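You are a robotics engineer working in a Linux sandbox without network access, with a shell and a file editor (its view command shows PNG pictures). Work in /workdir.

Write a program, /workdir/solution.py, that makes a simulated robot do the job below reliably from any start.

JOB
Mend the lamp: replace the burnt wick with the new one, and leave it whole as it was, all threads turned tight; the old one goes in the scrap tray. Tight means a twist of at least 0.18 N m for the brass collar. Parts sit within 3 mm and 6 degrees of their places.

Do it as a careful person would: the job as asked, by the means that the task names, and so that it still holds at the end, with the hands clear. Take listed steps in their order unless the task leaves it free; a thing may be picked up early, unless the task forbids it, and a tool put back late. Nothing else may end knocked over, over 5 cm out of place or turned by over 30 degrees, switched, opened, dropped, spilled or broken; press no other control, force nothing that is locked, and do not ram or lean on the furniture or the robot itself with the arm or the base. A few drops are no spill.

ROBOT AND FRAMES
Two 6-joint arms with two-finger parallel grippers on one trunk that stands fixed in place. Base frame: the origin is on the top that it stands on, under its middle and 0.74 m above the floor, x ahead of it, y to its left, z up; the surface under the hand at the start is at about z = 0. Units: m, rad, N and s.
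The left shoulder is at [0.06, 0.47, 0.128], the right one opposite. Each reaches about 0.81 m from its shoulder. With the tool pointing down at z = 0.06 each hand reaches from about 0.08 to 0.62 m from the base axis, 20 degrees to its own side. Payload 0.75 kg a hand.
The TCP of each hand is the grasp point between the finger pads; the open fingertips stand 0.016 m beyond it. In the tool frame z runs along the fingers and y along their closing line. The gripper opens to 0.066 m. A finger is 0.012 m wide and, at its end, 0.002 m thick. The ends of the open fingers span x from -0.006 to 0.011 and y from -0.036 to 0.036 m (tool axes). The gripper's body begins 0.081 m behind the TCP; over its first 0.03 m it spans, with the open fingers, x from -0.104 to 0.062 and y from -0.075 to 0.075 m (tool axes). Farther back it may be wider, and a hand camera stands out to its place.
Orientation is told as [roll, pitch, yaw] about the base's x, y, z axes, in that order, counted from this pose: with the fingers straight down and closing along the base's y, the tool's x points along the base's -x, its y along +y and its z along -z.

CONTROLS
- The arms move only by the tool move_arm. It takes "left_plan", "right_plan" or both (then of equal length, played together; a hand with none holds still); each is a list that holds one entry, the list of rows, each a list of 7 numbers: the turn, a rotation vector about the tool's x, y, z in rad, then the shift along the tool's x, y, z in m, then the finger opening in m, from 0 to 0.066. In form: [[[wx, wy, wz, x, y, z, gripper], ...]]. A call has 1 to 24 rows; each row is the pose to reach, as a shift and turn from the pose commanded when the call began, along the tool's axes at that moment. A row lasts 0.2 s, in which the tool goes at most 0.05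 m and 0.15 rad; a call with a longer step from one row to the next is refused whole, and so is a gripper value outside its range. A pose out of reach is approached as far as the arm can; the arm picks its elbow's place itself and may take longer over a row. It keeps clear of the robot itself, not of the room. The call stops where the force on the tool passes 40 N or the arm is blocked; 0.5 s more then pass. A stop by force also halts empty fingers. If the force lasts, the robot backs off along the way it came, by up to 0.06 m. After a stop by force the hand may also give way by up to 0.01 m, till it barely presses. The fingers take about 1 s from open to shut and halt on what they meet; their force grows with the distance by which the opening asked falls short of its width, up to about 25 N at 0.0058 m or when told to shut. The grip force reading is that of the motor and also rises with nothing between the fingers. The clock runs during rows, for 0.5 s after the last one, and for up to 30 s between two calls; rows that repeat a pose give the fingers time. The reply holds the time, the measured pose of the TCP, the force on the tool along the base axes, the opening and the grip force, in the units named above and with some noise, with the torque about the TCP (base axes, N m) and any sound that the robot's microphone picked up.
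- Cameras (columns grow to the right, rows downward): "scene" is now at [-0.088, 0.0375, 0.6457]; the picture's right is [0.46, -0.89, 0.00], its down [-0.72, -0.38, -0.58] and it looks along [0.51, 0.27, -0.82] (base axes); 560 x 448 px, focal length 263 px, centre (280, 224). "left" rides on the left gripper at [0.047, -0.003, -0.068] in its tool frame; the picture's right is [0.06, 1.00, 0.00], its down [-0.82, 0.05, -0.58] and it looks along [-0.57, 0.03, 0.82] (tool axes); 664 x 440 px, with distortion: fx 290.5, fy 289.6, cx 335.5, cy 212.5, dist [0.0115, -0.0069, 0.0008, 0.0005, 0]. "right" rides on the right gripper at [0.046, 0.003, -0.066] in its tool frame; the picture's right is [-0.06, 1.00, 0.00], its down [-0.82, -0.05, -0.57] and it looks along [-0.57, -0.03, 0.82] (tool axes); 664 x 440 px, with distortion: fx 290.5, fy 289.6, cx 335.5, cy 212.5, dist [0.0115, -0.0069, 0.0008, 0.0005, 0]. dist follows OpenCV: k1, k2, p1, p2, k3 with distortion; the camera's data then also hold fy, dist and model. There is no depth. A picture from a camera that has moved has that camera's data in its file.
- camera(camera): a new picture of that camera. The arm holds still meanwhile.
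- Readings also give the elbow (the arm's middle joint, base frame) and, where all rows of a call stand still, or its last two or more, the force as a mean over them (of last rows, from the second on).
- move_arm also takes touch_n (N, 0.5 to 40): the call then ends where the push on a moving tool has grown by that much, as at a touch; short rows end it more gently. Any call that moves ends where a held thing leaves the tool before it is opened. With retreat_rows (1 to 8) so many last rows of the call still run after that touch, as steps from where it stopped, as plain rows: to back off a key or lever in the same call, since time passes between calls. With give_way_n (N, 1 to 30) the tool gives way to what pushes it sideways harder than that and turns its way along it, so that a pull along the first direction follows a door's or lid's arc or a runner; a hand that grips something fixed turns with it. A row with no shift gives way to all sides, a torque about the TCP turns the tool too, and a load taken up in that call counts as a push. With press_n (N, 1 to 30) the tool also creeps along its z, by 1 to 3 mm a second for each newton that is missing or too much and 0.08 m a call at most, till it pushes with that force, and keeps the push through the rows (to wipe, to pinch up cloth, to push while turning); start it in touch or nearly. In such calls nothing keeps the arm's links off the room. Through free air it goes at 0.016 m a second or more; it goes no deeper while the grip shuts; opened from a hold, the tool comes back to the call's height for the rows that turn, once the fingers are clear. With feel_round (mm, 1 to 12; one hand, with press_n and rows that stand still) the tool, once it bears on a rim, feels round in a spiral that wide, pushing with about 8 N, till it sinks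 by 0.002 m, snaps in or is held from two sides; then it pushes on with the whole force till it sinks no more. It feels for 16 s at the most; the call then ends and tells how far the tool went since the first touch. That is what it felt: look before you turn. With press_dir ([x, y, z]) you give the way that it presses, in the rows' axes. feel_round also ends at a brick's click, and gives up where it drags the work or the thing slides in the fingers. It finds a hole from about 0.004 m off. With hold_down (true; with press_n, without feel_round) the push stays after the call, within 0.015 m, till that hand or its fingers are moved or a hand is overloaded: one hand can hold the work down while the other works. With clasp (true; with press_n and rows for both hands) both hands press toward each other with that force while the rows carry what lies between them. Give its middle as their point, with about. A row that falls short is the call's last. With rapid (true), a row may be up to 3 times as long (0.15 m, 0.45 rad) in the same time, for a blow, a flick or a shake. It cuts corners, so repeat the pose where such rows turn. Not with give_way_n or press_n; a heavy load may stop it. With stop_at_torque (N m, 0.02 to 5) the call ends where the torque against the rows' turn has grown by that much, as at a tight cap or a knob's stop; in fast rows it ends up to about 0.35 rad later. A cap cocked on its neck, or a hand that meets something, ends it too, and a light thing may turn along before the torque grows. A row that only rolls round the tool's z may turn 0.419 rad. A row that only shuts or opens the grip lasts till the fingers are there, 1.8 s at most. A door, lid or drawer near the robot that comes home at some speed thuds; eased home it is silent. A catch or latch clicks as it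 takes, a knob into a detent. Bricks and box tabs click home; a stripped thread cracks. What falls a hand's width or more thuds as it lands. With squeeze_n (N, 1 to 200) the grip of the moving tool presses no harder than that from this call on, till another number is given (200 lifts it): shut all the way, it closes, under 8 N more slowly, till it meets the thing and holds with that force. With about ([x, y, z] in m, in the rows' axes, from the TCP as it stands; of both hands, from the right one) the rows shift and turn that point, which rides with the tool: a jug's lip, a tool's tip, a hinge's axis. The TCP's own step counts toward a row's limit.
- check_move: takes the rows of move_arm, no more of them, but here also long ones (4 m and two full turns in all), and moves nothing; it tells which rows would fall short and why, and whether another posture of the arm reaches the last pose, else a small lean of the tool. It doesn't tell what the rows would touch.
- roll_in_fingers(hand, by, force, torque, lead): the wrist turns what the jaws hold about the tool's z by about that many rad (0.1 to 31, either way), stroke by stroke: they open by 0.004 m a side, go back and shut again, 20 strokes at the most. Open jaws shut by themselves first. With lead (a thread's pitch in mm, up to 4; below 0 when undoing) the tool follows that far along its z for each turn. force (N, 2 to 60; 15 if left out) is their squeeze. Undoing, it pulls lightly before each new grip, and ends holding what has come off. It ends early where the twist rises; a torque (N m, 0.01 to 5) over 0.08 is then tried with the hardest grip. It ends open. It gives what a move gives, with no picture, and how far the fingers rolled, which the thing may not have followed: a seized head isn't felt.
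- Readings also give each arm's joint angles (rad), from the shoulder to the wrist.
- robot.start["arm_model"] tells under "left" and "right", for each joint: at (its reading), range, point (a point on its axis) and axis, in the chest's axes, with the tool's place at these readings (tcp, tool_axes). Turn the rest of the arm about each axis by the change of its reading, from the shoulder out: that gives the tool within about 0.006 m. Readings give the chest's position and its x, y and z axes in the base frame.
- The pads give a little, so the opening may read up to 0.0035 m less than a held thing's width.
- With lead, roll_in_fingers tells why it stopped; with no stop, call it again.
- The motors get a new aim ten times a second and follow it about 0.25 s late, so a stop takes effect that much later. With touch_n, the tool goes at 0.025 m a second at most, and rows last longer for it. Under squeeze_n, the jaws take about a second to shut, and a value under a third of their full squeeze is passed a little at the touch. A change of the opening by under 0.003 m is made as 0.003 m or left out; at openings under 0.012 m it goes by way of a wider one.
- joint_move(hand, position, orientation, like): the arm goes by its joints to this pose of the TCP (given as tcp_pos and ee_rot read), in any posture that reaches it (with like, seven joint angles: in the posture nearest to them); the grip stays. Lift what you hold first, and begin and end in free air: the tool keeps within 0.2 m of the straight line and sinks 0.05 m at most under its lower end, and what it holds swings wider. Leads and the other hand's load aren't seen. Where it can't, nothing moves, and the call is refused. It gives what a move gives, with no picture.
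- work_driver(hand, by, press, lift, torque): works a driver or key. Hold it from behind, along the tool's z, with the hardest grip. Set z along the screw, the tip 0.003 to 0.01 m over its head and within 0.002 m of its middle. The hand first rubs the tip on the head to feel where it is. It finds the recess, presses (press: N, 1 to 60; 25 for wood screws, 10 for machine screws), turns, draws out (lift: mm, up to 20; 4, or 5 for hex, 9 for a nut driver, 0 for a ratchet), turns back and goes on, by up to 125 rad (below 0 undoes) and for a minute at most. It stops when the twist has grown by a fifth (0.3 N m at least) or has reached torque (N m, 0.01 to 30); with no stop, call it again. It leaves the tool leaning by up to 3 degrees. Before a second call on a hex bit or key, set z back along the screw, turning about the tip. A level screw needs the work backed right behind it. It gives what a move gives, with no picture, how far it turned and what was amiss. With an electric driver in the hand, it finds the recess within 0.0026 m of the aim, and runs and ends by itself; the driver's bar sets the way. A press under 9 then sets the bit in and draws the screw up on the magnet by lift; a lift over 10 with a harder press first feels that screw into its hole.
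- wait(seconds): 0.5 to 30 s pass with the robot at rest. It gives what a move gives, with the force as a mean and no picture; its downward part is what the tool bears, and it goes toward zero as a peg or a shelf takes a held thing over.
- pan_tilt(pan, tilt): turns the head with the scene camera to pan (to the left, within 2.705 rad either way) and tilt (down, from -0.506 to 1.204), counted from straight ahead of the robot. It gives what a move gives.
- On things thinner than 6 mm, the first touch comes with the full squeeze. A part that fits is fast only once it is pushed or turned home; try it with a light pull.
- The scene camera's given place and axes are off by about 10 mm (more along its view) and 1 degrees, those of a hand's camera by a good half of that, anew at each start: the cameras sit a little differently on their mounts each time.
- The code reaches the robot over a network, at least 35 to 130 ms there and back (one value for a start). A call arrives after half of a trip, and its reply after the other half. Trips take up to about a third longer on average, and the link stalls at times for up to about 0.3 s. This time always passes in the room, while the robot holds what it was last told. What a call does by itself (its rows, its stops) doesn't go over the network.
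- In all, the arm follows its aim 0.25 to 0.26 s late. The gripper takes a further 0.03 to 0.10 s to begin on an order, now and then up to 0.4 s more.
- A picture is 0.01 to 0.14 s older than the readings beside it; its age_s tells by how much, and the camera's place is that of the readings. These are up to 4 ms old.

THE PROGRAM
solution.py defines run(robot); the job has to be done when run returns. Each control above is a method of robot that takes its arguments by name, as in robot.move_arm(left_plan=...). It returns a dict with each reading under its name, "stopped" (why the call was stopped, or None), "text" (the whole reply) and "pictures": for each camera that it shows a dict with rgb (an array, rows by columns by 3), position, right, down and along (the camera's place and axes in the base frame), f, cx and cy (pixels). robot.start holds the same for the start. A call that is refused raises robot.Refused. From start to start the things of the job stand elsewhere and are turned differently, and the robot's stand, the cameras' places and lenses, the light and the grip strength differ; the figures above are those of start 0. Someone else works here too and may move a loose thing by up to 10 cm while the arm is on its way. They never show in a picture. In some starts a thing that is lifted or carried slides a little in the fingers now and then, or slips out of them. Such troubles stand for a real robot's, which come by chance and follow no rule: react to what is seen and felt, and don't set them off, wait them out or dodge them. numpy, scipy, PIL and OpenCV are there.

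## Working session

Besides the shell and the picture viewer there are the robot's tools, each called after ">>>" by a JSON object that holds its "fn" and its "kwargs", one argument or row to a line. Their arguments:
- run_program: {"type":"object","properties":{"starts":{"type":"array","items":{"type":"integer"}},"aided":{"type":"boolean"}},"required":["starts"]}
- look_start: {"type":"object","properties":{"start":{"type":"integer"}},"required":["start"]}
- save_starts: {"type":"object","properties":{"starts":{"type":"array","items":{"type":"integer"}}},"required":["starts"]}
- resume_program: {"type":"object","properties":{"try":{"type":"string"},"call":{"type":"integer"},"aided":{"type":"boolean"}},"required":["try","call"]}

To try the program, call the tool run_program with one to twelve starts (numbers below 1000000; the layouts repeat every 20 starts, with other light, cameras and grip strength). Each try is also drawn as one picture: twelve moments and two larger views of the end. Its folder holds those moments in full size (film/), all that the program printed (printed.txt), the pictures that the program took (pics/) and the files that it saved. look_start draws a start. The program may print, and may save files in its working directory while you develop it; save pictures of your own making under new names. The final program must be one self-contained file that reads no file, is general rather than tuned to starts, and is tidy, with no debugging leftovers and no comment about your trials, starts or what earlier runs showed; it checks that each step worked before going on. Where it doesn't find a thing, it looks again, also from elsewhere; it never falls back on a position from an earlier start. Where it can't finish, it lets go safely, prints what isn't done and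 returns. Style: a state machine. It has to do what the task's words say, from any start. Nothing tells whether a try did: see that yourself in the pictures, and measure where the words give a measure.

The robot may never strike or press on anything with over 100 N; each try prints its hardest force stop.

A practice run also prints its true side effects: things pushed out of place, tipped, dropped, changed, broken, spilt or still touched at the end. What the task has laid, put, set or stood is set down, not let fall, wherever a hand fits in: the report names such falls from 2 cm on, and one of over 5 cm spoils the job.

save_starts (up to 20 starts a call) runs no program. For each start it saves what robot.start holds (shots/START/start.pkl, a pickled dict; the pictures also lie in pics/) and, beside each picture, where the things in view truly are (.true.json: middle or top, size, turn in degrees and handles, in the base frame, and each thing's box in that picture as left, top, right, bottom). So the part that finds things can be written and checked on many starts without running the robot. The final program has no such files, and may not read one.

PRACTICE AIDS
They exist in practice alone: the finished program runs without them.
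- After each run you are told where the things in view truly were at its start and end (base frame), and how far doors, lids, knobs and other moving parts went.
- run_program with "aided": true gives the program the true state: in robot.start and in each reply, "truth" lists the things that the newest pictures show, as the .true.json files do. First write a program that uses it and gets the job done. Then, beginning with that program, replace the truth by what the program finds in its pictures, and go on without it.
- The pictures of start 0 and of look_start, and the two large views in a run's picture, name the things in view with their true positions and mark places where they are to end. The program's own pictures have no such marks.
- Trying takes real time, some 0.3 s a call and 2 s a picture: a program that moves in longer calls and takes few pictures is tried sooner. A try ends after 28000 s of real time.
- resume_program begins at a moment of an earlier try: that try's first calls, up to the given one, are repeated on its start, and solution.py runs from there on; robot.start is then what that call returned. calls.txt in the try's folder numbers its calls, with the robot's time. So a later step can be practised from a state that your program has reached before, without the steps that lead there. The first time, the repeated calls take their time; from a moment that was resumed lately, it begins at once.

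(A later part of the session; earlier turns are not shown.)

```bash
cd /workdir; sed -n 1,420p src/e_job.py
```

```text
from d_hand import *


# --------------------------------------------------------------------- job

class Part:
    """A part of the lamp. Its foot is at seat when it is fitted, and begins to go in at entry.
    Where it is width wide, it is held from above at hold over its foot, or from the side at
    flank. Fallen, it lies at one of the tilts; let go within slack of upright, it stands."""

    def __init__(self, name, shape, seat, entry, hold, flank, width, opening, squeeze, tilts, slack):
        self.name, self.shape, self.seat, self.entry = name, shape, seat, entry
        self.hold, self.flank, self.width, self.opening, self.squeeze = hold, flank, width, opening, squeeze
        self.tilts, self.slack = np.radians(tilts), np.radians(slack)
        self.model = Stack((shape, 0))
        self.across = 0.0 if shape is COLLAR else 0.0025  # where along the tool's x its axis lies

    def fills(self, gap):
        return -0.007 < gap - self.width < 0.004

    def bottom(self, pose):
        return pose(self.shape.hull)[:, 2].min()

    def middle(self, pose):
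        return pose(UP * self.shape.height / 2)

    def rests(self):
        """The poses in which it can rest on the table, with its middle over the origin."""
        poses = [Pose(turn(UP * yaw) @ turn([0, tilt, 0])) for tilt in (0, *self.tilts)
                 for yaw in np.arange(20 if 0 < tilt < 3 else 1) * np.pi / 10]
        return [pose.shifted(-self.middle(pose) * FLAT - UP * self.bottom(pose)) for pose in poses]


BURNT = Part("burnt wick", OLD_WICK, 0.072, 0.100, 0.052, 0.049, 0.015, 0.040, 200, [74, 106], 0)
FRESH = Part("new wick", NEW_WICK, 0.072, 0.100, 0.052, 0.049, 0.015, 0.040, 200, [74, 106], 0)
RING = Part("brass collar", COLLAR, 0.091, 0.127, 0.020, 0.021, 0.056, OPEN, 200, [71, 94, 180], 25)
CAP = Part("flame cone", CONE, 0.107, 0.130, 0.032, 0.014, 0.035, 0.050, 200, [90, 122, 180], 20)
GLASS = Part("glass chimney", CHIMNEY, 0.107, 0.122, 0.110, 0.112, 0.037, OPEN, 18, [97], 0)
WHOLE = [FRESH, RING, CAP, GLASS]

PITCH = 0.002
THREAD = 0.006      # how far the collar rises until it is free
STROKE = 2.6        # the wrist turns between this and its opposite
TIGHT = 0.28        # the twist to be read, well over the 0.18 N m asked
SLIDE = 0.028       # how far a part may slide down in the fingers
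TRAY_FLOOR = 0.004
TABLE = np.array([0.25, 0.05, 0.0])
RESTS = {"left": np.array([0.24, 0.46, 0.28]), "right": np.array([0.28, -0.44, 0.28])}
FLAT = np.array([1.0, 1.0, 0.0])


def gripper_points(gap):
    """Points that fill the gripper, its camera and the wrist, in the tool's axes."""
    boxes = [np.mgrid[-0.104:0.07:13j, -0.075:0.075:11j, -0.11:-0.08:2j],
             np.mgrid[0.03:0.068:3j, -0.025:0.025:3j, -0.08:-0.055:2j],
             np.mgrid[-0.05:0.05:4j, -0.05:0.05:4j, -0.23:-0.14:3j]]
    blades = [np.linspace(a, b, 4) for block in finger_blocks(gap) for a, b in zip(block, block[3:])]
    return np.vstack([box.reshape(3, -1).T for box in boxes] + blades)


def outline(hand):
    """Points that fill the gripper and what it holds, in the tool's axes."""
    points = gripper_points(max(hand.gap, hand.opening))
    return np.r_[points, hand.held(hand.part.shape.hull)] if hand.part else points


def standing(pose, height):
    """An upright pose that shares with the given one its point at that height."""
    return Pose(p=pose(UP * height) - UP * height)


def erect(pose):
    return pose.axis[2] > 0.95


def apart(a, b):
    return np.linalg.norm((a - b)[:2])


def best_fit(fits):
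    return max(fits, key=lambda fit: fit.merit)


class Mender:
    """The job as a state machine: each state is a method that gives the next one."""

    def __init__(self, robot):
        self.robot = robot
        self.left, self.right = self.hands = Hand(robot, "left"), Hand(robot, "right")
        self.lamp = self.tray = self.scene = None
        self.fitted = [BURNT, RING, CAP, GLASS]  # the parts in the lamp, from the bottom up
        self.rise = 0.0                          # how far the top one sits over its seat
        self.loose = {}                          # the poses of the parts on the table or in the tray
        self.last = {}                           # where each missing part was last known to be
        self.tight = self.askew = self.regrip = False
        self.troubles, self.lost = [], set()

    # ---- what stands where

    def seat(self, part):
        return part.seat + self.rise * (part in self.fitted[-1:])

    def top(self):
        return max([BASE.height] + [self.seat(part) + part.shape.height for part in self.fitted])

    def missing(self):
        known = [*self.fitted, *self.loose, self.left.part, self.right.part]
        return [part for part in [BURNT] + WHOLE if part not in known]

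    def scrapped(self):
        return BURNT in self.loose and apart(BURNT.middle(self.loose[BURNT]), self.tray) < 0.035

    def wanted(self):
        """The part that is to be taken from the table next."""
        for part, pose in self.loose.items():
            if not (self.scrapped() if part is BURNT else erect(pose)):
                return part
        return None if BURNT in self.fitted or self.fitted == WHOLE else WHOLE[len(self.fitted)]

    def obstacles(self, but=None):
        """Upright cylinders: place, radius and height."""
        things = [(np.zeros(3), 0.06, 0.05), (self.tray, 0.09, 0.025)]
        things += [(self.lamp, 0.066, 0.015), (self.lamp, 0.051, 0.1)]
        things += [(self.lamp, part.shape.radius, self.seat(part) + part.shape.height) for part in self.fitted]
        for part, pose in self.loose.items():
            if part is not but:
                top = pose(part.shape.hull)[:, 2].max()
                things += [(pose(UP * z), part.shape.radius, top) for z in np.linspace(0, part.shape.height, 4)]
        return [thing for thing in things if thing[0] is not None]

    def clearance(self, points, but=None, edge=0.385):
        """How near the points come to the things, the head's mast or the leaflet's side of the table."""
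        least = min((edge + 0.5 * points[:, 2] - points[:, 0]).min(), np.hypot(*points.T[:2]).min() - 0.03)
        for place, radius, top in self.obstacles(but):
            least = min(least, np.maximum(np.hypot(*(points - place).T[:2]) - radius, points[:, 2] - top).min())
        return least

    def floor(self, pose, points, margin):
        """The least height of the TCP at which the points pass over all within margin of them."""
        points = pose(points) - UP * pose.p[2]
        height = max([0.034] + [part.shape.height for part in self.missing()]) - points[:, 2].min()
        for place, radius, top in self.obstacles():
            near = np.hypot(*(points - place).T[:2]) < radius + margin
            height = max(height, top - points[near, 2].min(initial=1))
        return height + 0.015

    def route(self, hand, goal):
        """Poses from over the hand to over the goal, above all that stands between."""
        here, points = hand.pose, outline(hand)
        first, last = hand.spin_of(here), hand.spin_of(goal)
        leans = [turn_of(hand.upright(pose.p, spin).R.T @ pose.R) for pose, spin in ((here, first), (goal, last))]
        count = int(max(apart(here.p, goal.p) / 0.028, (abs(last - first) + 0.3) / 0.11)) + 2
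        places, spins = np.linspace(here.p, goal.p, count), np.linspace(first, last, count)
        way = [hand.upright(here.p, first) @ Pose(turn(lean)) for lean in np.linspace(leans[0], np.zeros(3), 3)]
        way += [hand.upright(place, spin) for place, spin in zip(places, spins)]
        way += [hand.upright(goal.p, last) @ Pose(turn(lean)) for lean in np.linspace(np.zeros(3), leans[1], 3)]
        if max(np.linalg.norm(leans, axis=1)) < 0.15 or abs(last - first) < 0.3:
            way = [hand.upright(place, spin) @ Pose(turn(lean))
                   for place, spin, lean in zip(places, spins, np.linspace(*leans, count))]
        cruise = max(self.floor(pose, points, 0.04) for pose in way) + SLIDE * bool(hand.part)
        heights = [max(self.floor(pose, points, 0.025), min(max(cruise, pose.p[2]), hand.ceiling(pose.p)))
                   for pose in way]
        return [pose.shifted(UP * (height - pose.p[2])) for pose, height in zip(way, heights)]

    def grasp_pose(self, hand, part, pose, spin, lean=0.0):
        """Where the tool takes a part: from above if that stands, else across its axis."""
        if erect(pose):
            return hand.upright(pose(UP * part.hold), spin) @ Pose(p=[-part.across, 0, 0])
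        tool = hand.upright(pose(UP * part.flank), spin)
        if pose.axis[2] > -0.95:
            square = np.cross(UP, pose.axis)
            tool = tool.turned(swing(tool.R[:, 1], square * np.sign(square @ tool.R[:, 1])), tool.p)
        tool = tool @ Pose(turn([0, lean, 0])) @ Pose(p=[-0.002, 0, -0.007])
        short = part.bottom(pose) + 0.003 - tool(finger_blocks(OPEN)[0])[:, 2].min()
        return tool @ Pose(p=-UP * max(short, 0) / np.cos(lean))

    def best_grasp(self, hand, part, pose):
        """The spin and lean that leave most room round a part on the table. A fallen part
        is best taken from the side of its top, so that it can be stood up."""
        choices, points = [], gripper_points(part.opening)
        edge = max(0.385, pose(part.shape.hull)[:, 0].max())
        for spin, lean in product(np.linspace(-2.8, 2.8, 15), [0] if erect(pose) else np.linspace(-0.4, 0.6, 6)):
            tool = self.grasp_pose(hand, part, pose, spin, lean)
            merit = min(self.clearance(tool(points), part, edge), 0.025) - 0.004 * abs(spin)
            if not erect(pose):
                merit -= 0.05 * (abs(lean) if part is BURNT else abs(np.arctan2(*-tool.inv(pose.axis + tool.p)[::2]) - 0.6))
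            if tool(points)[:, 2].min() > part.bottom(pose) + 0.002:
                choices.append((merit, hand.spin_of(tool), lean))
        for _, spin, lean in sorted(choices, reverse=True):
            if erect(pose) or hand.reaches(pose(UP * part.flank) + UP * 0.03, spin, lean):
                return spin, lean
        raise Trouble(f"the {part.name} lies out of reach")

    def placing(self, hand, place, spin=0.0, tilt=0.0):
        """The tool's pose that rests the held part at a place, at that tilt from upright."""
        R = hand.upright(place, spin).R
        R = swing(R @ hand.held.axis, UP) @ R @ turn([0, -tilt * np.sign(hand.held.axis[0]), 0])
        rest = Pose(R) @ hand.held
        return Pose(R, place - hand.part.middle(rest) * FLAT - UP * hand.part.bottom(rest))

    def best_placing(self, hand, places):
        """Place, spin and tilt at which to set the held part down: upright if the hand
        can lean that far, else lying so that it can be taken better."""
        part, points = hand.part, gripper_points(hand.part.opening)
        slant = angle(hand.held.axis, -UP)
        tilts = [0] if slant < 0.3 else [slant] if part is BURNT else [0, part.slack / 2, part.slack, *part.tilts[:2]]
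        for tilt in tilts:
            choices, lean = [], (slant - tilt) * np.sign(hand.held.axis[0])
            for (rank, place), spin in product(enumerate(places[:1 if slant < 0.3 else 60]), np.linspace(-2.4, 2.4, 13)):
                gripper = self.placing(hand, place, spin, tilt)(points)
                room = self.clearance(gripper, part)
                if tilt == tilts[-1] or room > 0.01 and gripper[:, 2].min() > 0.004:
                    choices.append((min(room, 0.025) - 0.004 * abs(spin) - 0.0001 * rank, rank, spin))
            for _, rank, spin in sorted(choices, reverse=True):
                if slant < 0.3 or hand.reaches(places[rank] + UP * (part.flank + 0.02), spin, lean):
                    return places[rank], spin, tilt
        raise Trouble(f"there is no way to set the {part.name} down")

    def within_reach(self, hand, place):
        """Whether a hand works well there, with its forearm clear of the head's mast."""
        arm, mast = (place - hand.chain.shoulder)[:2], -hand.chain.shoulder[:2]
        share = np.clip(mast @ arm / (arm @ arm), 0, 1)
        return 0.17 < np.linalg.norm(arm) < 0.54 and np.linalg.norm(mast - share * arm) > 0.12

    def vantage(self, hand, place):
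        """A pose from which the hand's camera looks down on a place."""
        away = unit((place - hand.chain.shoulder) * FLAT)
        at = hand.chain.shoulder * FLAT + away * np.clip(hand.radius(place) - 0.015, 0.17, 0.51)
        at[0] = min(at[0], 0.42)
        return hand.upright(at + UP * min(0.27, hand.ceiling(at)))

    def free_places(self, part, hands):
        """Bare places near the lamp with room for the part and for the hands round it, the best first."""
        places, colour, shown = plan_view(self.scene, self.scene.pose, TABLE + [0, 0.1, 0], 0.3, 0.0)
        tint = np.linalg.norm(colour[..., 1:] - np.median(colour[shown], 0)[1:], axis=2)
        taken = places[shown & (cv2.blur(tint, (3, 3)) > 14)]
        taken = taken[np.linalg.norm(taken - self.lamp, axis=1) > 0.12]
        choices, points = [], gripper_points(part.opening)
        for x, y in product(np.arange(0.12, 0.33, 0.02), np.arange(-0.14, 0.26, 0.02)):
            spot = Pose(p=[x, self.lamp[1] + y, 0])
            if not all(self.within_reach(hand, spot.p) for hand in hands):
                continue
            room = [self.clearance(self.grasp_pose(hand, part, spot, 0)(points), part) for hand in hands]
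            room.append(self.clearance(spot(part.shape.hull), part) - 0.015)
            room.append(np.linalg.norm(taken - spot.p, axis=1).min(initial=1) - part.shape.radius)
            if part is GLASS and FRESH in self.loose:
                room.append(apart(self.loose[FRESH].p, spot.p) - 0.17)
            merit = min(*room, 0.03) - 0.05 * apart(spot.p, self.lamp) + 0.02 * y * (len(hands) == 1)
            choices.append((merit, min(room), spot.p))
        choices.sort(key=lambda choice: -choice[0])
        if not choices:
            raise Trouble(f"there is no room for the {part.name}")
        return [place for _, room, place in choices if room >= min(choices[0][1], 0.005)]

    # ---- looking

    def overviews(self):
        """Pictures from the head: as it stands, then turned to either side."""
        for aim in (None, (0.0, 1.0), (0.9, 0.9), (-0.6, 1.0), (0.45, 0.95)):
            if aim:
                self.robot.pan_tilt(pan=aim[0], tilt=aim[1])
            yield Picture(self.robot.camera(camera="scene")["pictures"]["scene"])

    def sightings(self, picture, camera, part, rests, centre, radius):
        """Fits of a part on the table, away from the things that are known."""
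        known = [(self.lamp, 0.05)] + [(other.middle(pose), 0.025) for other, pose in self.loose.items()]
        return [fit for fit in search(picture, camera, part.model, rests, centre, radius) if fit.merit > 0.35
                and all(apart(part.middle(camera @ fit.pose), place) > near for place, near in known)]

    def leads(self, part):
        """Places at which to look for a missing part: where it was, where the head seems to see it, then all over."""
        if part in self.last:
            yield self.last.pop(part)
        for hand in self.hands:
            self.stand_aside(hand)
        for _, picture in zip(range(2), self.overviews()):
            for fit in self.sightings(picture, picture.pose, part, part.rests(), TABLE, 0.42)[:3]:
                yield part.middle(picture.pose @ fit.pose)
        for y, x in product((0.55, 0.35, 0.15, -0.05, -0.25, -0.45), (0.1, 0.22, 0.36)):
            yield np.array([x, y, 0.0])

    def recognise(self, hand, part, place):
        """Look down on a place for a part that may rest in any way. Gives the likeliest fit."""
        self.travel(hand, self.vantage(hand, place))
        picture = hand.look()
        fits = self.sightings(picture, hand.camera, part, part.rests(), hand.pose.p * FLAT, 0.2)[:3]
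        return best_fit([Fit(None)] + [locate(picture, part.model, fit.pose, 0.006, 0.08) for fit in fits])

    def spot(self, hand, picture, model, guess):
        """Find an upright thing on the table: where it was, else round about."""
        doubt = 1 if hand.sightings else 2.5
        fit = locate(picture, model, hand.camera.inv @ guess, doubt * np.array([0.012, 0.012, 0.005]), doubt * 0.025)
        if fit.merit < 0.55:
            others = search(picture, hand.camera, model, [Pose()], guess.p, 0.13)[:2]
            fit = best_fit([fit] + [locate(picture, model, other.pose, doubt * 0.005, doubt * 0.025) for other in others])
        found = hand.camera @ fit.pose
        if fit.merit < 0.45 or abs(found.p[2]) > 0.012 * doubt or angle(found.axis, UP) > 0.08 * doubt:
            return None
        if np.linalg.norm(found.p - guess.p) > 0.008:
            hand.era += 1
        return fit.pose

    def see_lamp(self, picture):
        hand = self.left
        screens = [(part.shape, self.seat(part)) for part in self.fitted]
        seen = self.spot(hand, picture, Stack((BASE, 0), screens=screens), Pose(p=self.lamp))
        if seen is None:
            raise Trouble("the lamp is not where it was", "lamp")
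        hand.calibrate("lamp", seen, 0.006)
        self.lamp = standing(hand.camera @ seen, 0.08).p

    def examine(self, part):
        """The pose of the top part in the lamp: in its seat, else perched above it."""
        hand, seat = self.left, self.seat(part)
        picture = hand.look()
        self.see_lamp(picture)
        screens = [(BASE, -seat)] + [(other.shape, other.seat - seat) for other in self.fitted[:-1]]
        model, guess = Stack((part.shape, 0), screens=screens), hand.camera.inv @ Pose(p=self.lamp + UP * seat)
        fit = locate(picture, model, guess, 0.003, 0.03)
        if fit.merit < 0.5:
            perched = best_fit(locate(picture, model, guess @ Pose(p=UP * z), 0.005, 0.1) for z in (0, 0.012, 0.024))
            fit = perched if perched.merit > max(fit.merit + 0.05, 0.5) else fit
        if fit.merit < 0.42:
            raise Trouble(f"the {part.name} is not seen in the lamp", part, self.lamp)
        pose = hand.camera @ fit.pose
        self.rise = pose.p[2] - self.lamp[2] - part.seat
        return pose

    def check_seat(self, part):
        """Note whether the top part is out of its place. A wick has play in the neck until the collar is on."""
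        pose = self.examine(part)
        lax = 3 if part in (BURNT, FRESH) else 1
        height = self.rise - THREAD * (part is RING)
        offset = apart(part.middle(pose), self.lamp)
        self.askew = max(offset / 0.0026, height / 0.002, angle(pose.axis, UP) / 0.075) > lax

    def see_loose(self, hand, part):
        picture, guess = hand.look(), self.loose[part]
        if guess.axis[2] < 1:
            fit = locate(picture, part.model, hand.camera.inv @ guess, 0.008, 0.06)
            if fit.merit < 0.4:
                raise Trouble(f"the {part.name} does not lie where it did", part, part.middle(guess))
            self.loose[part] = hand.camera @ fit.pose
            return self.loose[part]
        seen = self.spot(hand, picture, part.model, guess)
        if seen is None:
            raise Trouble(f"the {part.name} does not stand where it did", part, guess.p)
        ground = TRAY_FLOOR * (apart(guess.p, self.tray) < 0.06)
        hand.calibrate(part.name, seen @ Pose(p=-UP * ground), 0.015)
        self.loose[part] = standing(hand.camera @ seen, part.hold)
        return self.loose[part]

    def see_load(self, hand):
        """Measure how the part sits in the fingers. Gives the picture with the part left out."""
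        picture, part = hand.look(), hand.part
        kept = refine(picture, part.model, hand.grip, hand.grip, UP * part.hold, 0.0006, 0.006, (2, 1.5, 1, 1))
        drops = np.outer([0] if kept.support > 0.55 else [0, 0.011, 0.022, 0.033], hand.camera.R.T @ -UP)
        slid = best_fit(locate(picture, part.model, hand.grip.shifted(drop), [0.003, 0.0008, 0.004], [0.01, 0.07, 0.01])
                        for drop in drops)
        if slid.support > max(kept.support + 0.08, 0.45):
            hand.grip = hand.load = slid.pose
        elif kept.support > 0.35:
            hand.load = kept.pose
        else:
            self.regrip = True
        picture.cover(hand.load(part.shape.hull))
        picture.slot = None
        return picture

    # ---- handling

    def travel(self, hand, goal):
        """Go up, across and down to a pose. A load is looked at before it goes across."""
        whole = twist(hand.pose, goal)
        if np.linalg.norm(whole[:2]) > 0.015 or np.linalg.norm(whole[3:]) > 0.5:
            way = self.route(hand, goal)
            for _ in range(3):
                if way[0].p[2] > hand.pose.p[2] + 0.003:
                    hand.move(way[0], step=0.02)
                if hand.part:
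                    self.see_load(hand)
                    way = self.route(hand, goal)
                if way[0].p[2] < hand.pose.p[2] + 0.008:
                    break
            hand.move(*way[1:], step=0.04)
        if np.linalg.norm(twist(hand.pose, goal)) > 0.004:
            hand.move(goal, step=0.02)

    def stand_aside(self, hand):
        if np.linalg.norm(hand.pose.p - RESTS[hand.side]) > 0.08:
            self.travel(hand, hand.upright(RESTS[hand.side]))

    def hand_for(self, place):
        """The hand that works at a place. The other one makes way."""
        nearer = self.left.radius(place) < self.right.radius(place)
        hand, other = self.hands if nearer or self.within_reach(self.left, place) else self.hands[::-1]
        self.stand_aside(other)
        return hand

    def reach_for(self, hand, part):
        """Bring the open fingers round a part, looking again at each step."""
        def sight():
            return self.see_loose(hand, part) if part in self.loose else standing(self.examine(part), part.hold)

        def goal(back=0.0):
            return self.grasp_pose(hand, part, pose, *approach) @ Pose(p=-UP * back)

        pose = self.loose[part] if part in self.loose else Pose(p=self.lamp + UP * self.seat(part))
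        over = part.shape.height - part.hold + 0.03 + 0.02 * (part is RING and part in self.fitted)
        over = over if erect(pose) else 0.06
        hand.opening = OPEN
        for back in (over + 0.02 * (part is not GLASS), over, over, over):
            approach = self.best_grasp(hand, part, pose) if part in self.loose else (0.0, 0.0)
            self.travel(hand, goal(back))
            pose = sight()
            if np.linalg.norm(hand.pose.inv(goal().p)[:2]) < 0.004:
                break
        else:
            raise Trouble(f"the hand does not come to rest over the {part.name}")
        hand.opening = part.opening
```

```bash
cd /workdir; sed -n 421,900p src/e_job.py
```

```text
        hand.settle(goal(over - 0.008), 0.002)
        hand.move(goal(), step=0.008)
        for _ in range(3):
            pose = sight()
            miss = hand.pose.inv(goal().p)
            if np.linalg.norm(miss[:2]) < 0.0015 and abs(miss[2]) < 0.002:
                break
            if np.linalg.norm(miss) > 0.008:
                raise Trouble(f"the {part.name} is not between the fingers")
            hand.settle(goal())
        return pose

    def take_hold(self, hand, part, pose):
        """Note a part as held. The fingers have centred it and squared it with their faces."""
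        seen, point = hand.pose.inv @ pose, UP * (part.hold if erect(pose) else part.flank)
        R = turn([0, np.arctan2(seen.axis[0], seen.axis[2]), 0])
        hand.grip = hand.load = hand.mount @ Pose(R, seen(point) * [1, 0, 1] - R @ point)
        hand.part, self.regrip = part, False

    def grasp(self, hand, part):
        pose = self.reach_for(hand, part)
        hand.shut(part)
        self.take_hold(hand, part, pose)

    def lower(self, hand, goal, beyond):
        """Go down toward the goal and that far beyond, in short steps, until the load
        bears. Gives how far above the goal that was."""
        height = hand.pose.p[2] - goal.p[2]
        while height > -beyond:
            height -= 0.0015 if height < 0.004 or hand.bearing > 2 else 0.003
            hand.move(goal.shifted(UP * height), step=0.005, free=False)
            above = hand.pose.p[2] - goal.p[2]
            if hand.bearing > 3.5 and above - height > 0.0005 or above - height > 0.005:
                return above
        raise Trouble(f"nothing bears the {hand.part.name}")

    def let_go(self, hand):
        """Ease off, open the fingers and draw back clear of the part."""
        part, pose = hand.part, hand.pose
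        back = 0.035 - hand.held(part.shape.hull)[:, 2].min()
        hand.relax()
        hand.open(part.opening)
        hand.move(pose @ Pose(p=-UP * back), step=0.01)
        hand.opening = OPEN

    def set_down(self, hand, places):
        """Rest the held part at one of the places, and see that it stands."""
        part = hand.part
        place, spin, tilt = self.best_placing(hand, places)
        self.travel(hand, self.placing(hand, place + UP * 0.04, spin, tilt))
        self.see_load(hand)
        if not self.regrip:
            hand.move(self.placing(hand, place + UP * (0.009 if erect(Pose(TOOL_DOWN) @ hand.held) else 0.018), spin, tilt), step=0.008)
        self.lower(hand, self.placing(hand, place, spin, tilt), 0.025)
        pose, slanted = hand.pose @ hand.held, hand.held.axis[2] > -0.95
        self.last[part] = part.middle(pose)
        self.let_go(hand)
        if not slanted:
            self.loose[part] = standing(pose, part.hold)
            self.see_loose(hand, part)

    def draw_out(self, part):
        hand = self.left
        self.fitted.remove(part)
        self.rise, self.askew = 0.0, False
        clear = self.lamp[2] + self.top() + 0.015
        hand.move(hand.pose.shifted(UP * (clear - (hand.pose @ hand.held).p[2])), step=0.008)

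    def line_up(self, height, spin, nudge):
        """Bring the held part's foot onto the lamp's axis, but for nudge, at that height."""
        hand = self.left
        for _ in range(4):
            self.see_lamp(self.see_load(hand))
            if self.regrip:
                raise Trouble(f"the {hand.part.name} does not sit well in the fingers")
            foot = (hand.pose @ hand.held).p
            if apart(foot, self.lamp + nudge) < 0.0012:
                break
            level = max(height, foot[2] - self.lamp[2] - 0.004)
            hand.settle(self.placing(hand, self.lamp + nudge + UP * level, spin), 0.0008)
        hand.move(self.placing(hand, self.lamp + nudge + UP * height, spin), step=0.005)

    def wind_up(self, spin):
        """Roll the open fingers round the collar to the start of a stroke, centre them and grip."""
        hand = self.left
        hand.roll(spin)
        for _ in range(3):
            goal = self.grasp_pose(hand, RING, standing(self.examine(RING), RING.hold), spin)
            miss = twist(hand.pose, goal)
            if np.linalg.norm(miss[:2]) < 0.0012 and abs(miss[2]) < 0.0025:
                break
            if np.linalg.norm(miss[:3]) > 0.012:
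                raise Trouble("the lamp has moved")
            hand.settle(goal, 0.0008)
        hand.shut(RING)

    def twist_felt(self):
        """The twist that the left hand gives in the tightening sense, as a mean at rest."""
        self.left.send([self.left.command] * 3)
        return self.left.torque[2]

    def loosen(self):
        """Turn the gripped collar a little, pressing the lamp down until it stays behind."""
        hand = self.left
        for depth in (0.002, 0.005, 0.008):
            hand.press(depth)
            hand.roll(hand.spin + 0.15, 0.04)
            if self.twist_felt() > -0.2:
                hand.relax()
                return
        raise Trouble("the lamp turns with its collar")

    def pull_up(self, idle):
        """Turn the seated collar in small steps, pressing the lamp down, until it takes the twist."""
        hand = self.left
        hand.press(0.003)
        for _ in range(12):
            hand.send([hand.command @ Pose(turn(UP * 0.015))])
            if self.twist_felt() - idle > TIGHT:
                return True
        return False

    def back_off(self, hand):
        """Release what is gripped but not carried, and rise clear of all things."""
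        if hand.part is None and hand.opening == 0 and hand.gap > 0.006:
            hand.open(min(hand.gap + 0.02, OPEN))
        rise = self.floor(hand.pose, outline(hand), 0.025) - hand.pose.p[2]
        if rise > 0:
            hand.move(hand.pose.shifted(UP * rise), step=0.01)
        if hand.part is None:
            hand.opening = OPEN

    # ---- states

    def decide(self):
        part = self.left.part
        if self.lamp is None or self.tray is None:
            return self.survey
        if self.right.part:
            return self.pass_on
        if part is BURNT:
            return self.scrap
        if part:
            ready = part is self.wanted() and not self.regrip and self.left.held.axis[2] < -0.95
            return self.fit if ready else self.park
        if self.missing():
            return self.seek
        if self.askew or BURNT in self.fitted and not self.wanted():
            return self.unscrew if self.fitted[-1] is RING else self.lift_off
        if self.fitted == WHOLE[:2] and not self.tight:
            return self.tighten
        return self.pick_up if self.wanted() else self.finish

    def survey(self):
        """Find the lamp, the tray and the new wick from the head."""
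        for hand in self.hands[::-1]:
            if abs(hand.pose.p[1]) < 0.28:
                hand.move(hand.upright([*RESTS[hand.side][:2], hand.pose.p[2]]))
        model = Stack((BASE, 0), *[(COLLAR, RING.seat)] * (RING in self.fitted))
        for picture in self.overviews():
            if self.lamp is None:
                fits = search(picture, picture.pose, model, [Pose()], TABLE, 0.33)
                if fits and fits[0].merit > 0.46:
                    self.lamp, self.scene = (picture.pose @ fits[0].pose).p * FLAT, picture
            if self.tray is None:
                self.tray = find_red(picture, picture.pose, TABLE + [0, 0.2, 0], 0.4)
            if self.lamp is not None and self.tray is not None:
                break
        else:
            raise Trouble("the lamp or the scrap tray is not in sight")
        if FRESH in self.missing():
            for fit in self.sightings(self.scene, self.scene.pose, FRESH, [Pose()], TABLE, 0.33)[:1]:
                self.loose[FRESH] = Pose(p=(self.scene.pose @ fit.pose).p * FLAT)
        return self.decide

    def seek(self):
        """Find a missing part: in the lamp if it was lost there, else on the table."""
        part = self.missing()[0]
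        level = 0 if part is BURNT else WHOLE.index(part)
        if part in self.last and level == len(self.fitted) and apart(self.last[part], self.lamp) < 0.1:
            self.stand_aside(self.right)
            self.fitted.append(part)
            self.travel(self.left, self.left.upright(self.lamp + UP * (self.top() + 0.035)))
            try:
                self.check_seat(part)
                return self.decide
            except Trouble:
                self.fitted.remove(part)
        for place in self.leads(part):
            hand = self.hand_for(place)
            fit = self.recognise(hand, part, place)
            if 0.35 < fit.merit < 0.55:
                place = part.middle(hand.camera @ fit.pose)
                hand = self.hand_for(place)
                fit = self.recognise(hand, part, place)
            if fit.merit > 0.48:
                pose = hand.camera @ fit.pose
                self.loose[part] = standing(pose, part.hold) if angle(pose.axis, UP) < 0.1 else pose
                return self.decide
        raise Trouble(f"the {part.name} is nowhere to be seen", part, self.lamp)

    def lift_off(self):
        part = self.fitted[-1]
        self.stand_aside(self.right)
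        self.grasp(self.left, part)
        self.draw_out(part)
        return self.decide

    def unscrew(self):
        hand = self.left
        self.stand_aside(self.right)
        self.reach_for(hand, RING)
        for _ in range(7):
            self.wind_up(-STROKE)
            if self.rise < 0.001:
                self.loosen()
            hand.roll(STROKE, 0.25)
            self.examine(RING)
            if self.rise > THREAD - 0.0008:
                start = hand.pose
                hand.move(start.shifted(UP * 0.004), step=0.002, free=False)
                pose = self.examine(RING)
                if self.rise > THREAD + 0.0018:
                    self.take_hold(hand, RING, pose)
                    self.draw_out(RING)
                    hand.roll(0.0, 0.25)
                    return self.decide
                hand.move(start, free=False)
            hand.open()
        raise Trouble("the collar does not come off")

    def park(self):
        self.set_down(self.left, self.free_places(self.left.part, [self.left]))
        return self.decide

    def scrap(self):
        hand = self.left
        self.travel(hand, self.vantage(hand, self.tray))
        tray = find_red(self.see_load(hand), hand.camera, self.tray, 0.22)
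        if tray is None:
            raise Trouble("the scrap tray is not where it was", "tray")
        self.tray = tray
        self.set_down(hand, [tray + UP * TRAY_FLOOR])
        return self.decide

    def pick_up(self):
        part = self.wanted()
        hand = self.hand_for(self.loose[part].p)
        self.grasp(hand, part)
        del self.loose[part]
        hand.move(hand.pose.shifted(UP * 0.025), step=0.008)
        return self.decide

    def pass_on(self):
        self.set_down(self.right, self.free_places(self.right.part, self.hands))
        self.stand_aside(self.right)
        return self.decide

    def fit(self):
        hand, part = self.left, self.left.part
        spin, seat = STROKE * (part is RING), part.seat + THREAD * (part is RING)
        room = hand.ceiling(self.lamp) - hand.held.p[2] - self.top()
        self.travel(hand, self.placing(hand, self.lamp + UP * (self.top() + np.clip(room, 0.016, 0.008 + SLIDE)), spin))
        self.line_up(self.top() + 0.006, spin, np.zeros(3))
        for nudge in 0.0015 * np.array([[0, 0, 0], [0, 0, 0], [1, 0, 0], [-1, 0, 0], [0, 1, 0], [0, -1, 0]]):
            self.line_up(part.entry + 0.004, spin, nudge)
            above = self.lower(hand, self.placing(hand, self.lamp + nudge + UP * seat, spin), 0.008)
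            if above < 0.0025:
                break
            hand.move(hand.pose.shifted(UP * max(part.entry + 0.008 - seat - above, 0.005)), step=0.005)
        else:
            self.regrip = True
            raise Trouble(f"the {part.name} does not go in")
        self.fitted.append(part)
        self.rise = seat - part.seat
        if part is RING:
            self.tight = False
            hand.relax()
            hand.open()
        else:
            self.let_go(hand)
            self.check_seat(part)
        return self.decide

    def tighten(self):
        hand = self.left
        if np.linalg.norm(hand.pose.p - self.lamp - UP * (self.seat(RING) + RING.hold)) > 0.008:
            self.stand_aside(self.right)
            self.reach_for(hand, RING)
        for _ in range(8):
            self.wind_up(STROKE)
            hand.press(0.0025)
            idle = self.twist_felt()
            slack = 2 * np.pi * (self.rise - 0.0008) / PITCH
            running = slack < 0.5 or hand.roll(max(hand.spin - slack, -STROKE), 0.25, stop_at_torque=0.2)
            while running and hand.spin > 0.1 - STROKE:
                running = hand.roll(-STROKE, 0.05, stop_at_torque=0.18)
            firm = not running and self.pull_up(idle)
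            hand.open()
            if firm:
                self.examine(RING)
                self.tight = self.rise < 0.001
            if self.tight:
                hand.roll(0.0)
                hand.move(hand.pose.shifted(UP * 0.05), step=0.01)
                return self.decide
        self.askew = True
        raise Trouble("the collar does not come tight")

    def finish(self):
        self.stand_aside(self.right)
        self.travel(self.left, self.vantage(self.left, self.tray))
        self.see_loose(self.left, BURNT)
        if not self.scrapped():
            return self.decide
        print("The lamp is whole again with its new wick, and the burnt one is in the scrap tray.")
        return None

    def recover(self, trouble):
        """The state that follows a trouble."""
        self.troubles.append(str(trouble))
        thing = getattr(trouble, "thing", None)
        self.last[thing] = getattr(trouble, "place", None)
        self.loose.pop(thing, None)
        self.lost.add(thing)
        hopeless = self.troubles.count(str(trouble)) > 4 or len(self.troubles) > 20
        return self.give_up if hopeless else self.retreat

    def retreat(self):
        """Rise clear, then forget what has to be found anew."""
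        for hand in self.hands:
            self.back_off(hand)
        if self.fitted and self.fitted[-1] in self.lost:
            self.fitted.pop()
            self.rise, self.askew = 0.0, False
        if self.lost & {"lamp", "tray"}:
            for hand in self.hands:
                self.stand_aside(hand)
            self.lamp = None if "lamp" in self.lost else self.lamp
            self.tray = None if "tray" in self.lost else self.tray
        self.lost.clear()
        return self.decide

    def give_up(self):
        def put_away(hand):
            if hand.part and self.lamp is not None:
                self.set_down(hand, self.free_places(hand.part, [hand]))

        for hand, step in product(self.hands, (self.back_off, put_away, put_away, Hand.open, self.stand_aside)):
            try:
                step(hand)
            except (Trouble, self.robot.Refused) as trouble:
                print("Trouble:", trouble)
        undone = ["the burnt wick is not in the scrap tray"] * (self.tray is None or not self.scrapped())
        undone += [f"the {part.name} is not in place over a new wick" for part in WHOLE[1:] if BURNT in self.fitted]
        undone += [f"the {part.name} is not in the lamp" for part in WHOLE if part not in self.fitted]
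        undone += ["the collar has not been tightened"] * (not self.tight) + ["the top part sits askew"] * self.askew
        print("Not done:", "; ".join(undone) or "the last check")
        return None


def run(robot):
    job = Mender(robot)
    state = job.survey
    while state:
        try:
            state = state()
        except (Trouble, robot.Refused) as trouble:
            print("Trouble:", trouble)
            state = job.recover(trouble)
```

```bash
cd /workdir; cat dev/dbg.py dev/build.py dev/common.py dev/t28.py dev/t31.py dev/log.sh dev/sum.sh; ls runs | tail -40
```

```text
import pickle,sys,traceback,builtins
def print(*a):
    with open('log.txt','a') as f: builtins.print(*a,file=f)
    if not str(a[0]).startswith((' ','STATE')): builtins.print(*a)
np.set_printoptions(suppress=True,linewidth=200,precision=1,floatmode='fixed')
SHORT={'oil lamp base':'BASE','brass collar':'COL','flame cone':'CONE','glass chimney':'CHIM','new wick':'NEW','burnt wick':'OLD','scrap tray':'TRAY'}
class Spy:
    def __init__(s,r,n=0): s._r=r; s.start=r.start; s.Refused=r.Refused; s.n=n; s.views=0; s.truth={}; s.job=None; s.last=None
    def __getattr__(s,name):
        if name.startswith('__'): raise AttributeError(name)
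        def call(**kw):
            s.n+=1; r=getattr(s._r,name)(**kw); t=r.get('time',getattr(s,'_t',0) if '_t' in s.__dict__ else 0); s.dt=t-s.__dict__.get('_t',0); s._t=t
            t=[l for l in r['text'].split('\n') if l.strip() and not l.startswith(('left_','right_','chest','head','left joints','right joints','time','taken'))]
            t=[l for l in t if not l.startswith('stopped')]
            if t and name!='camera': print('   TEXT',s.n,t)
            ch=[]
            for x in r.get('truth',[]) or []:
                if x['name'] in SHORT and 'centre' in x:
                    v=(tuple(int(round(c*1000)) for c in x['centre'][:2]),int(round(x['foot_top_z'][0]*1000)),int(x['yaw']),int(x['tilt']))
                    if s.truth.get(x['name'])!=v: ch.append('%s%s z%d y%d t%d'%(SHORT[x['name']],*v))
                    s.truth[x['name']]=v
            s.changes=' | '.join(ch)
            if name=='camera' and ch: print('      TRUE',s.changes)
            return r
        return call
_send=Hand.send
def send(h,commands,**o):
    try: return _send(h,commands,**o)
    finally:
        who=[f.name for f in traceback.extract_stack()[:-1] if f.name not in('run','<module>','follow','move','send','_run_code','_run_module_as_main','run_path','_run_module_code','wrapped')][-2:]
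        print(f"  {h.robot.n} {h.side[0]} {'.'.join(who)} n={len(commands)} p={h.pose.p*1000} ax={np.degrees(h.pose.axis[:2])} s={h.spin:.2f} gap={h.gap*1000:.1f} b={h.bearing:.1f} tz={h.torque[2]:.2f} {(h.reply['stopped'] or '')[:60]} {o or ''}",('| '+h.robot.changes) if h.robot.changes else '')
Hand.send=send
_look=Hand.look
def look(h):
    pic=_look(h); r=h.robot; r.last=h
    pic.rec=dict(rgb=pic.rgb,free=np.packbits(pic.free),f=pic.f,centre=pic.centre,dist=pic.dist,cam=(h.camera.R,h.camera.p),mount=(h.mount.R,h.mount.p),gap=h.gap,fits=[],tag=str(r.n),n=r.n)
    return pic
Hand.look=look
NAMES={id(v):k for k,v in globals().items() if isinstance(v,Turned)}
_locate=locate
def locate(picture,model,guess,shift,tilt):
    F=_locate(picture,model,guess,shift,tilt)
    if hasattr(picture,'rec'):
        cam=Pose(*picture.rec['cam']); w=cam@F.pose; d=(w.p-(cam@guess).p)
        print(f"      [{picture.rec['n']}] {NAMES[id(model.layers[0][0])]} m={F.merit:.2f} s={F.support:.2f} n={F.count} at={w.p*1000} d={d*1000} tilt={np.degrees(w.axis[:2])}")
        picture.rec['fits'].append(([(NAMES[id(a)],z) for a,z in model.layers],[(NAMES[id(a)],z) for a,z in model.screens],(F.pose.R,F.pose.p),(guess.R,guess.p),F.merit))
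        pickle.dump(picture.rec,open(f"v{picture.rec['n']:03d}.pkl",'wb'))
    return F
class P(pickle.Pickler):
    def persistent_id(s,o):
        if isinstance(o,Spy): return 'robot'
        if isinstance(o,Part): return [k for k,v in globals().items() if v is o][0]
    def reducer_override(s,o):
        if isinstance(o,(Pose,Hand,Chain,Picture,Mender)): return dict,(dict(CLS=type(o).__name__,**{k:v for k,v in o.__dict__.items()}),)
        return NotImplemented
def revive(o):
    if isinstance(o,dict) and 'CLS' in o:
        x=object.__new__(globals()[o['CLS']]); x.__dict__.update({k:revive(v) for k,v in o.items() if k!='CLS'}); return x
    if isinstance(o,dict): return {k:revive(v) for k,v in o.items()}
    if isinstance(o,list): return [revive(v) for v in o]
    return o
def save(job): P(open(f'job{job.robot.n:03d}.pkl','wb')).dump(job)
def restore(robot,path):
    class U(pickle.Unpickler):
        def persistent_load(s,k): return robot if k=='robot' else globals()[k]
    job=revive(U(open(path,'rb')).load()); job.hands=(job.left,job.right); return job
def begin(robot):
    if RESUME:
        spy=Spy(robot,int(RESUME[-7:-4])); return restore(spy,'/workdir/runs/'+RESUME)
    return Mender(Spy(robot))

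_refine=refine
def refine(picture,model,pose,guess,pivot,shift,tilt,*a):
    F=_refine(picture,model,pose,guess,pivot,shift,tilt,*a)
    if sys._getframe(1).f_code.co_name=='see_load':
        cam=Pose(*picture.rec['cam']); w=cam@F.pose
        print(f"      [{picture.rec['n']}] kept s={F.support:.2f} at={w.p*1000} d={(w.p-(cam@guess).p)*1000} tilt={np.degrees(w.axis[:2])}")
    return F
_find_red=find_red
def find_red(picture,*a):
    r=_find_red(picture,*a); print('      RED',None if r is None else r*1000); return r
def run(robot):
    job=begin(robot); state=job.decide
    while state:
        try:
            if state.__name__!='decide': print('STATE',state.__name__,'call',job.robot.n); save(job)
            state=state()
        except (Trouble,robot.Refused) as trouble:
            print('TROUBLE',job.robot.n,trouble); save(job)
            state=job.recover(trouble)
RESUME=None

def LOG(h,surprise,heading,moved,n):
    pickle.dump((h.robot.n,h.side,h.angles,surprise,heading,moved,n,h.doubt.copy(),h.force,h.radius(h.pose.p),h.pose.p[2],h.robot.dt),open('arm.pkl','ab'))
import sys,glob,re
parts=sorted(glob.glob('/workdir/src/[a-z]_*.py'))
if len(sys.argv)>1 and sys.argv[1].startswith('upto='):
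    parts=[p for p in parts if p.split('/')[-1][0]<=sys.argv[1][5]]; sys.argv.pop(1)
out=''
for p in parts+sys.argv[1:]:
    s=open(p).read(); s=re.sub(r'^from [a-z]_\w+ import \*\n','',s,flags=re.M)
    out+=('\n\n' if out else '')+s.strip('\n')+'\n'
open('/workdir/solution.py','w').write(out)
import sys,json,pickle,glob,os
sys.path.insert(0,'/workdir/src')
from a_vision import *
np.set_printoptions(suppress=True,linewidth=200,precision=3)
R0=np.diag([-1.,1,-1])
def rpy2R(r): return Rotation.from_euler('xyz', r).as_matrix() @ R0
def load(path):
    path=path[:-4] if path.endswith('.png') else path
    j=json.load(open(path+'.json')); j['rgb']=cv2.imread(path+'.png')[:,:,::-1].copy(); return Picture(j)
def draw(pic,items,s=2,mask=False):
    im=(255*(pic.rgb[:,:,::-1]/255.)**0.7).astype(np.uint8)
    if mask: im[pic.free==0]=im[pic.free==0]//2+np.array([60,0,60],np.uint8)
    im=cv2.resize(im,None,fx=s,fy=s,interpolation=cv2.INTER_CUBIC)
    for model,pose in items:
        _,at,n,cue=pic.trace(model,pose)
        if not len(at): continue
        off,c=pic.snap(at,n,cue,1)
        for u,o,k in zip(at,off,c): cv2.circle(im,tuple(np.int32(((u+.5)*s-.5)*16)),12,(0,255,0) if abs(o)<0.8 and k>1.5 else (255,0,255),-1,cv2.LINE_AA,4)
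    return im
def grid(ims,cols,out='/workdir/pics/m.png'):
    h=max(i.shape[0] for i in ims); w=max(i.shape[1] for i in ims)
    ims=[np.pad(i,((0,h-i.shape[0]),(0,w-i.shape[1]),(0,0))) for i in ims]
    while len(ims)%cols: ims.append(np.zeros_like(ims[0]))
    cv2.imwrite(out,np.vstack([np.hstack(ims[i:i+cols]) for i in range(0,len(ims),cols)]))
def view(path):
    v=pickle.load(open(path,'rb')); R=v['cam'][0]
    pic=Picture(dict(rgb=v['rgb'],f=v['f'][0],fy=v['f'][1],cx=v['centre'][0],cy=v['centre'][1],dist=v['dist'],right=R[:,0],down=R[:,1],along=R[:,2],position=v['cam'][1]))
    pic.free=np.unpackbits(v['free'])[:pic.free.size].reshape(pic.free.shape).copy()
    v['mount']=Pose(*v['mount'])
    for k in ('pose','guess'):
        if k in v: v[k]=Pose(*v[k])
    return pic,v
from common import *
from e_job import *
# montage of views with fits drawn, cropped round the fitted thing
D=sys.argv[1]; ims=[]
for k in sys.argv[2:]:
    pic,v=view(f'{D}/v{int(k):03d}.pkl'); pic.slot=(v['mount'],v['gap'])
    L,S,pose,guess,m=[f for f in v['fits'] if f[0][0][0]!='BASE' or len(v['fits'])==1][0]
    model=Stack(*[(globals()[a],z) for a,z in L],screens=[(globals()[a],z) for a,z in S])
    P=Pose(*pose); pic.free[:]=1
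    c=pic.pixels(P(UP*model.height/2)); s=3
    for items in ([],[(model,P)]):
        im=np.pad(draw(pic,items,s),((300,300),(300,300),(0,0))); x,y=np.int32(c*s)+300
        im=im[y-200:y+200,x-160:x+160].copy(); cv2.putText(im,f'{k} {m:.2f}',(4,14),0,0.5,(0,255,0),1); ims.append(im)
grid(ims,4)
from common import *
from e_job import *
# whole views with all non-base fits drawn: args run/idx ...
ims=[]
for a in sys.argv[1:]:
    D,k=a.split('/'); pic,v=view(f'../runs/{D}/v{int(k):03d}.pkl'); pic.slot=(v['mount'],v['gap'])
    F=[f for f in v['fits'] if f[0][0][0]!='BASE'] or v['fits']; L,S,pose,guess,m=max(F,key=lambda f:f[4])
    model=Stack(*[(globals()[a],z) for a,z in L],screens=[(globals()[a],z) for a,z in S])
    im=cv2.resize(draw(pic,[(model,Pose(*pose))],2),None,fx=0.5,fy=0.5,interpolation=cv2.INTER_AREA); cv2.putText(im,f'{a} {m:.2f}',(4,14),0,0.5,(0,255,0),1); ims.append(im)
grid(ims,2)
#!/bin/bash
# log.sh run from to : compact lines between call numbers
python3 - "$@" <<'PY'
import sys,re
lo,hi=int(sys.argv[2]),int(sys.argv[3]); n=0; w=int(sys.argv[4]) if len(sys.argv)>4 else 170
for l in open(f'/workdir/runs/{sys.argv[1]}/log.txt'):
    m=re.match(r'\s+\[?(\d+)\]? ',l)
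    if m: n=int(m.group(1))
    if lo<=n<=hi: print(re.sub(r'\{.*\}','',re.sub(r' +',' ',l.rstrip())).replace('[ ','[')[:w])
PY
#!/bin/bash
# sum.sh runprefix : states, troubles, slides
for d in /workdir/runs/$1_*; do echo "== $(basename $d)"; python3 - $d <<'PY'
import sys,re
L=open(sys.argv[1]+'/log.txt').read().split('\n')
print(' '.join((l.split()[1]+l.split()[-1]) if l.startswith('STATE') else '['+l+']' for l in L if l.startswith(('STATE','TROUBLE','Trouble','Not'))))
prev={}
for l in L:
    m=re.match(r'\s+(\d+) ([lr]) (\S+) n=\d+ p=\[(.*?)\].*gap=([\d.]+)',l)
    if not m: continue
    n,side,who,p,gap=m.groups(); z=float(p.split()[2]); gap=float(gap)
    if 'shut' in who.split('.')[-1] or 'open' in who: prev={}
    for name,x,y,zz,t in re.findall(r'(\w+)\((-?\d+), (-?\d+)\) z(-?\d+) y-?\d+ t(\d+)',l):
        if name in('BASE','TRAY'): continue
        w={'CHIM':36,'CONE':34,'COL':54,'NEW':14,'OLD':14}[name]
        if abs(gap-w)<2.5 and abs(int(x)-float(p.split()[0]))<30 and abs(int(y)-float(p.split()[1]))<30:
            h=z-int(zz); nom={'CHIM':110,'CONE':32,'COL':20,'NEW':52,'OLD':52}[name]
            if name in('CHIM','CONE') and abs(h-nom)>45: continue
            if abs(h-prev.get(name,nom))>7: print('   slide',n,who,name,round(prev.get(name,nom)),'->',round(h),'tilt',t)
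            prev[name]=h
PY
done
005_start0
006_start0
007_start0
008_start0
009_start0
010_start0
011_start0
012_start0
012_start1
012_start2
013_start0
013_start1
013_start2
013_start3
013_start4
013_start5
014_start1
015_start1
016_start1
016_start2
017_start0
017_start3
017_start4
017_start5
017_start6
017_start7
017_start8
017_start9
018_start5
018_start7
019_start10
019_start11
019_start12
019_start13
019_start14
019_start15
019_start16
019_start17
019_start18
019_start19
```

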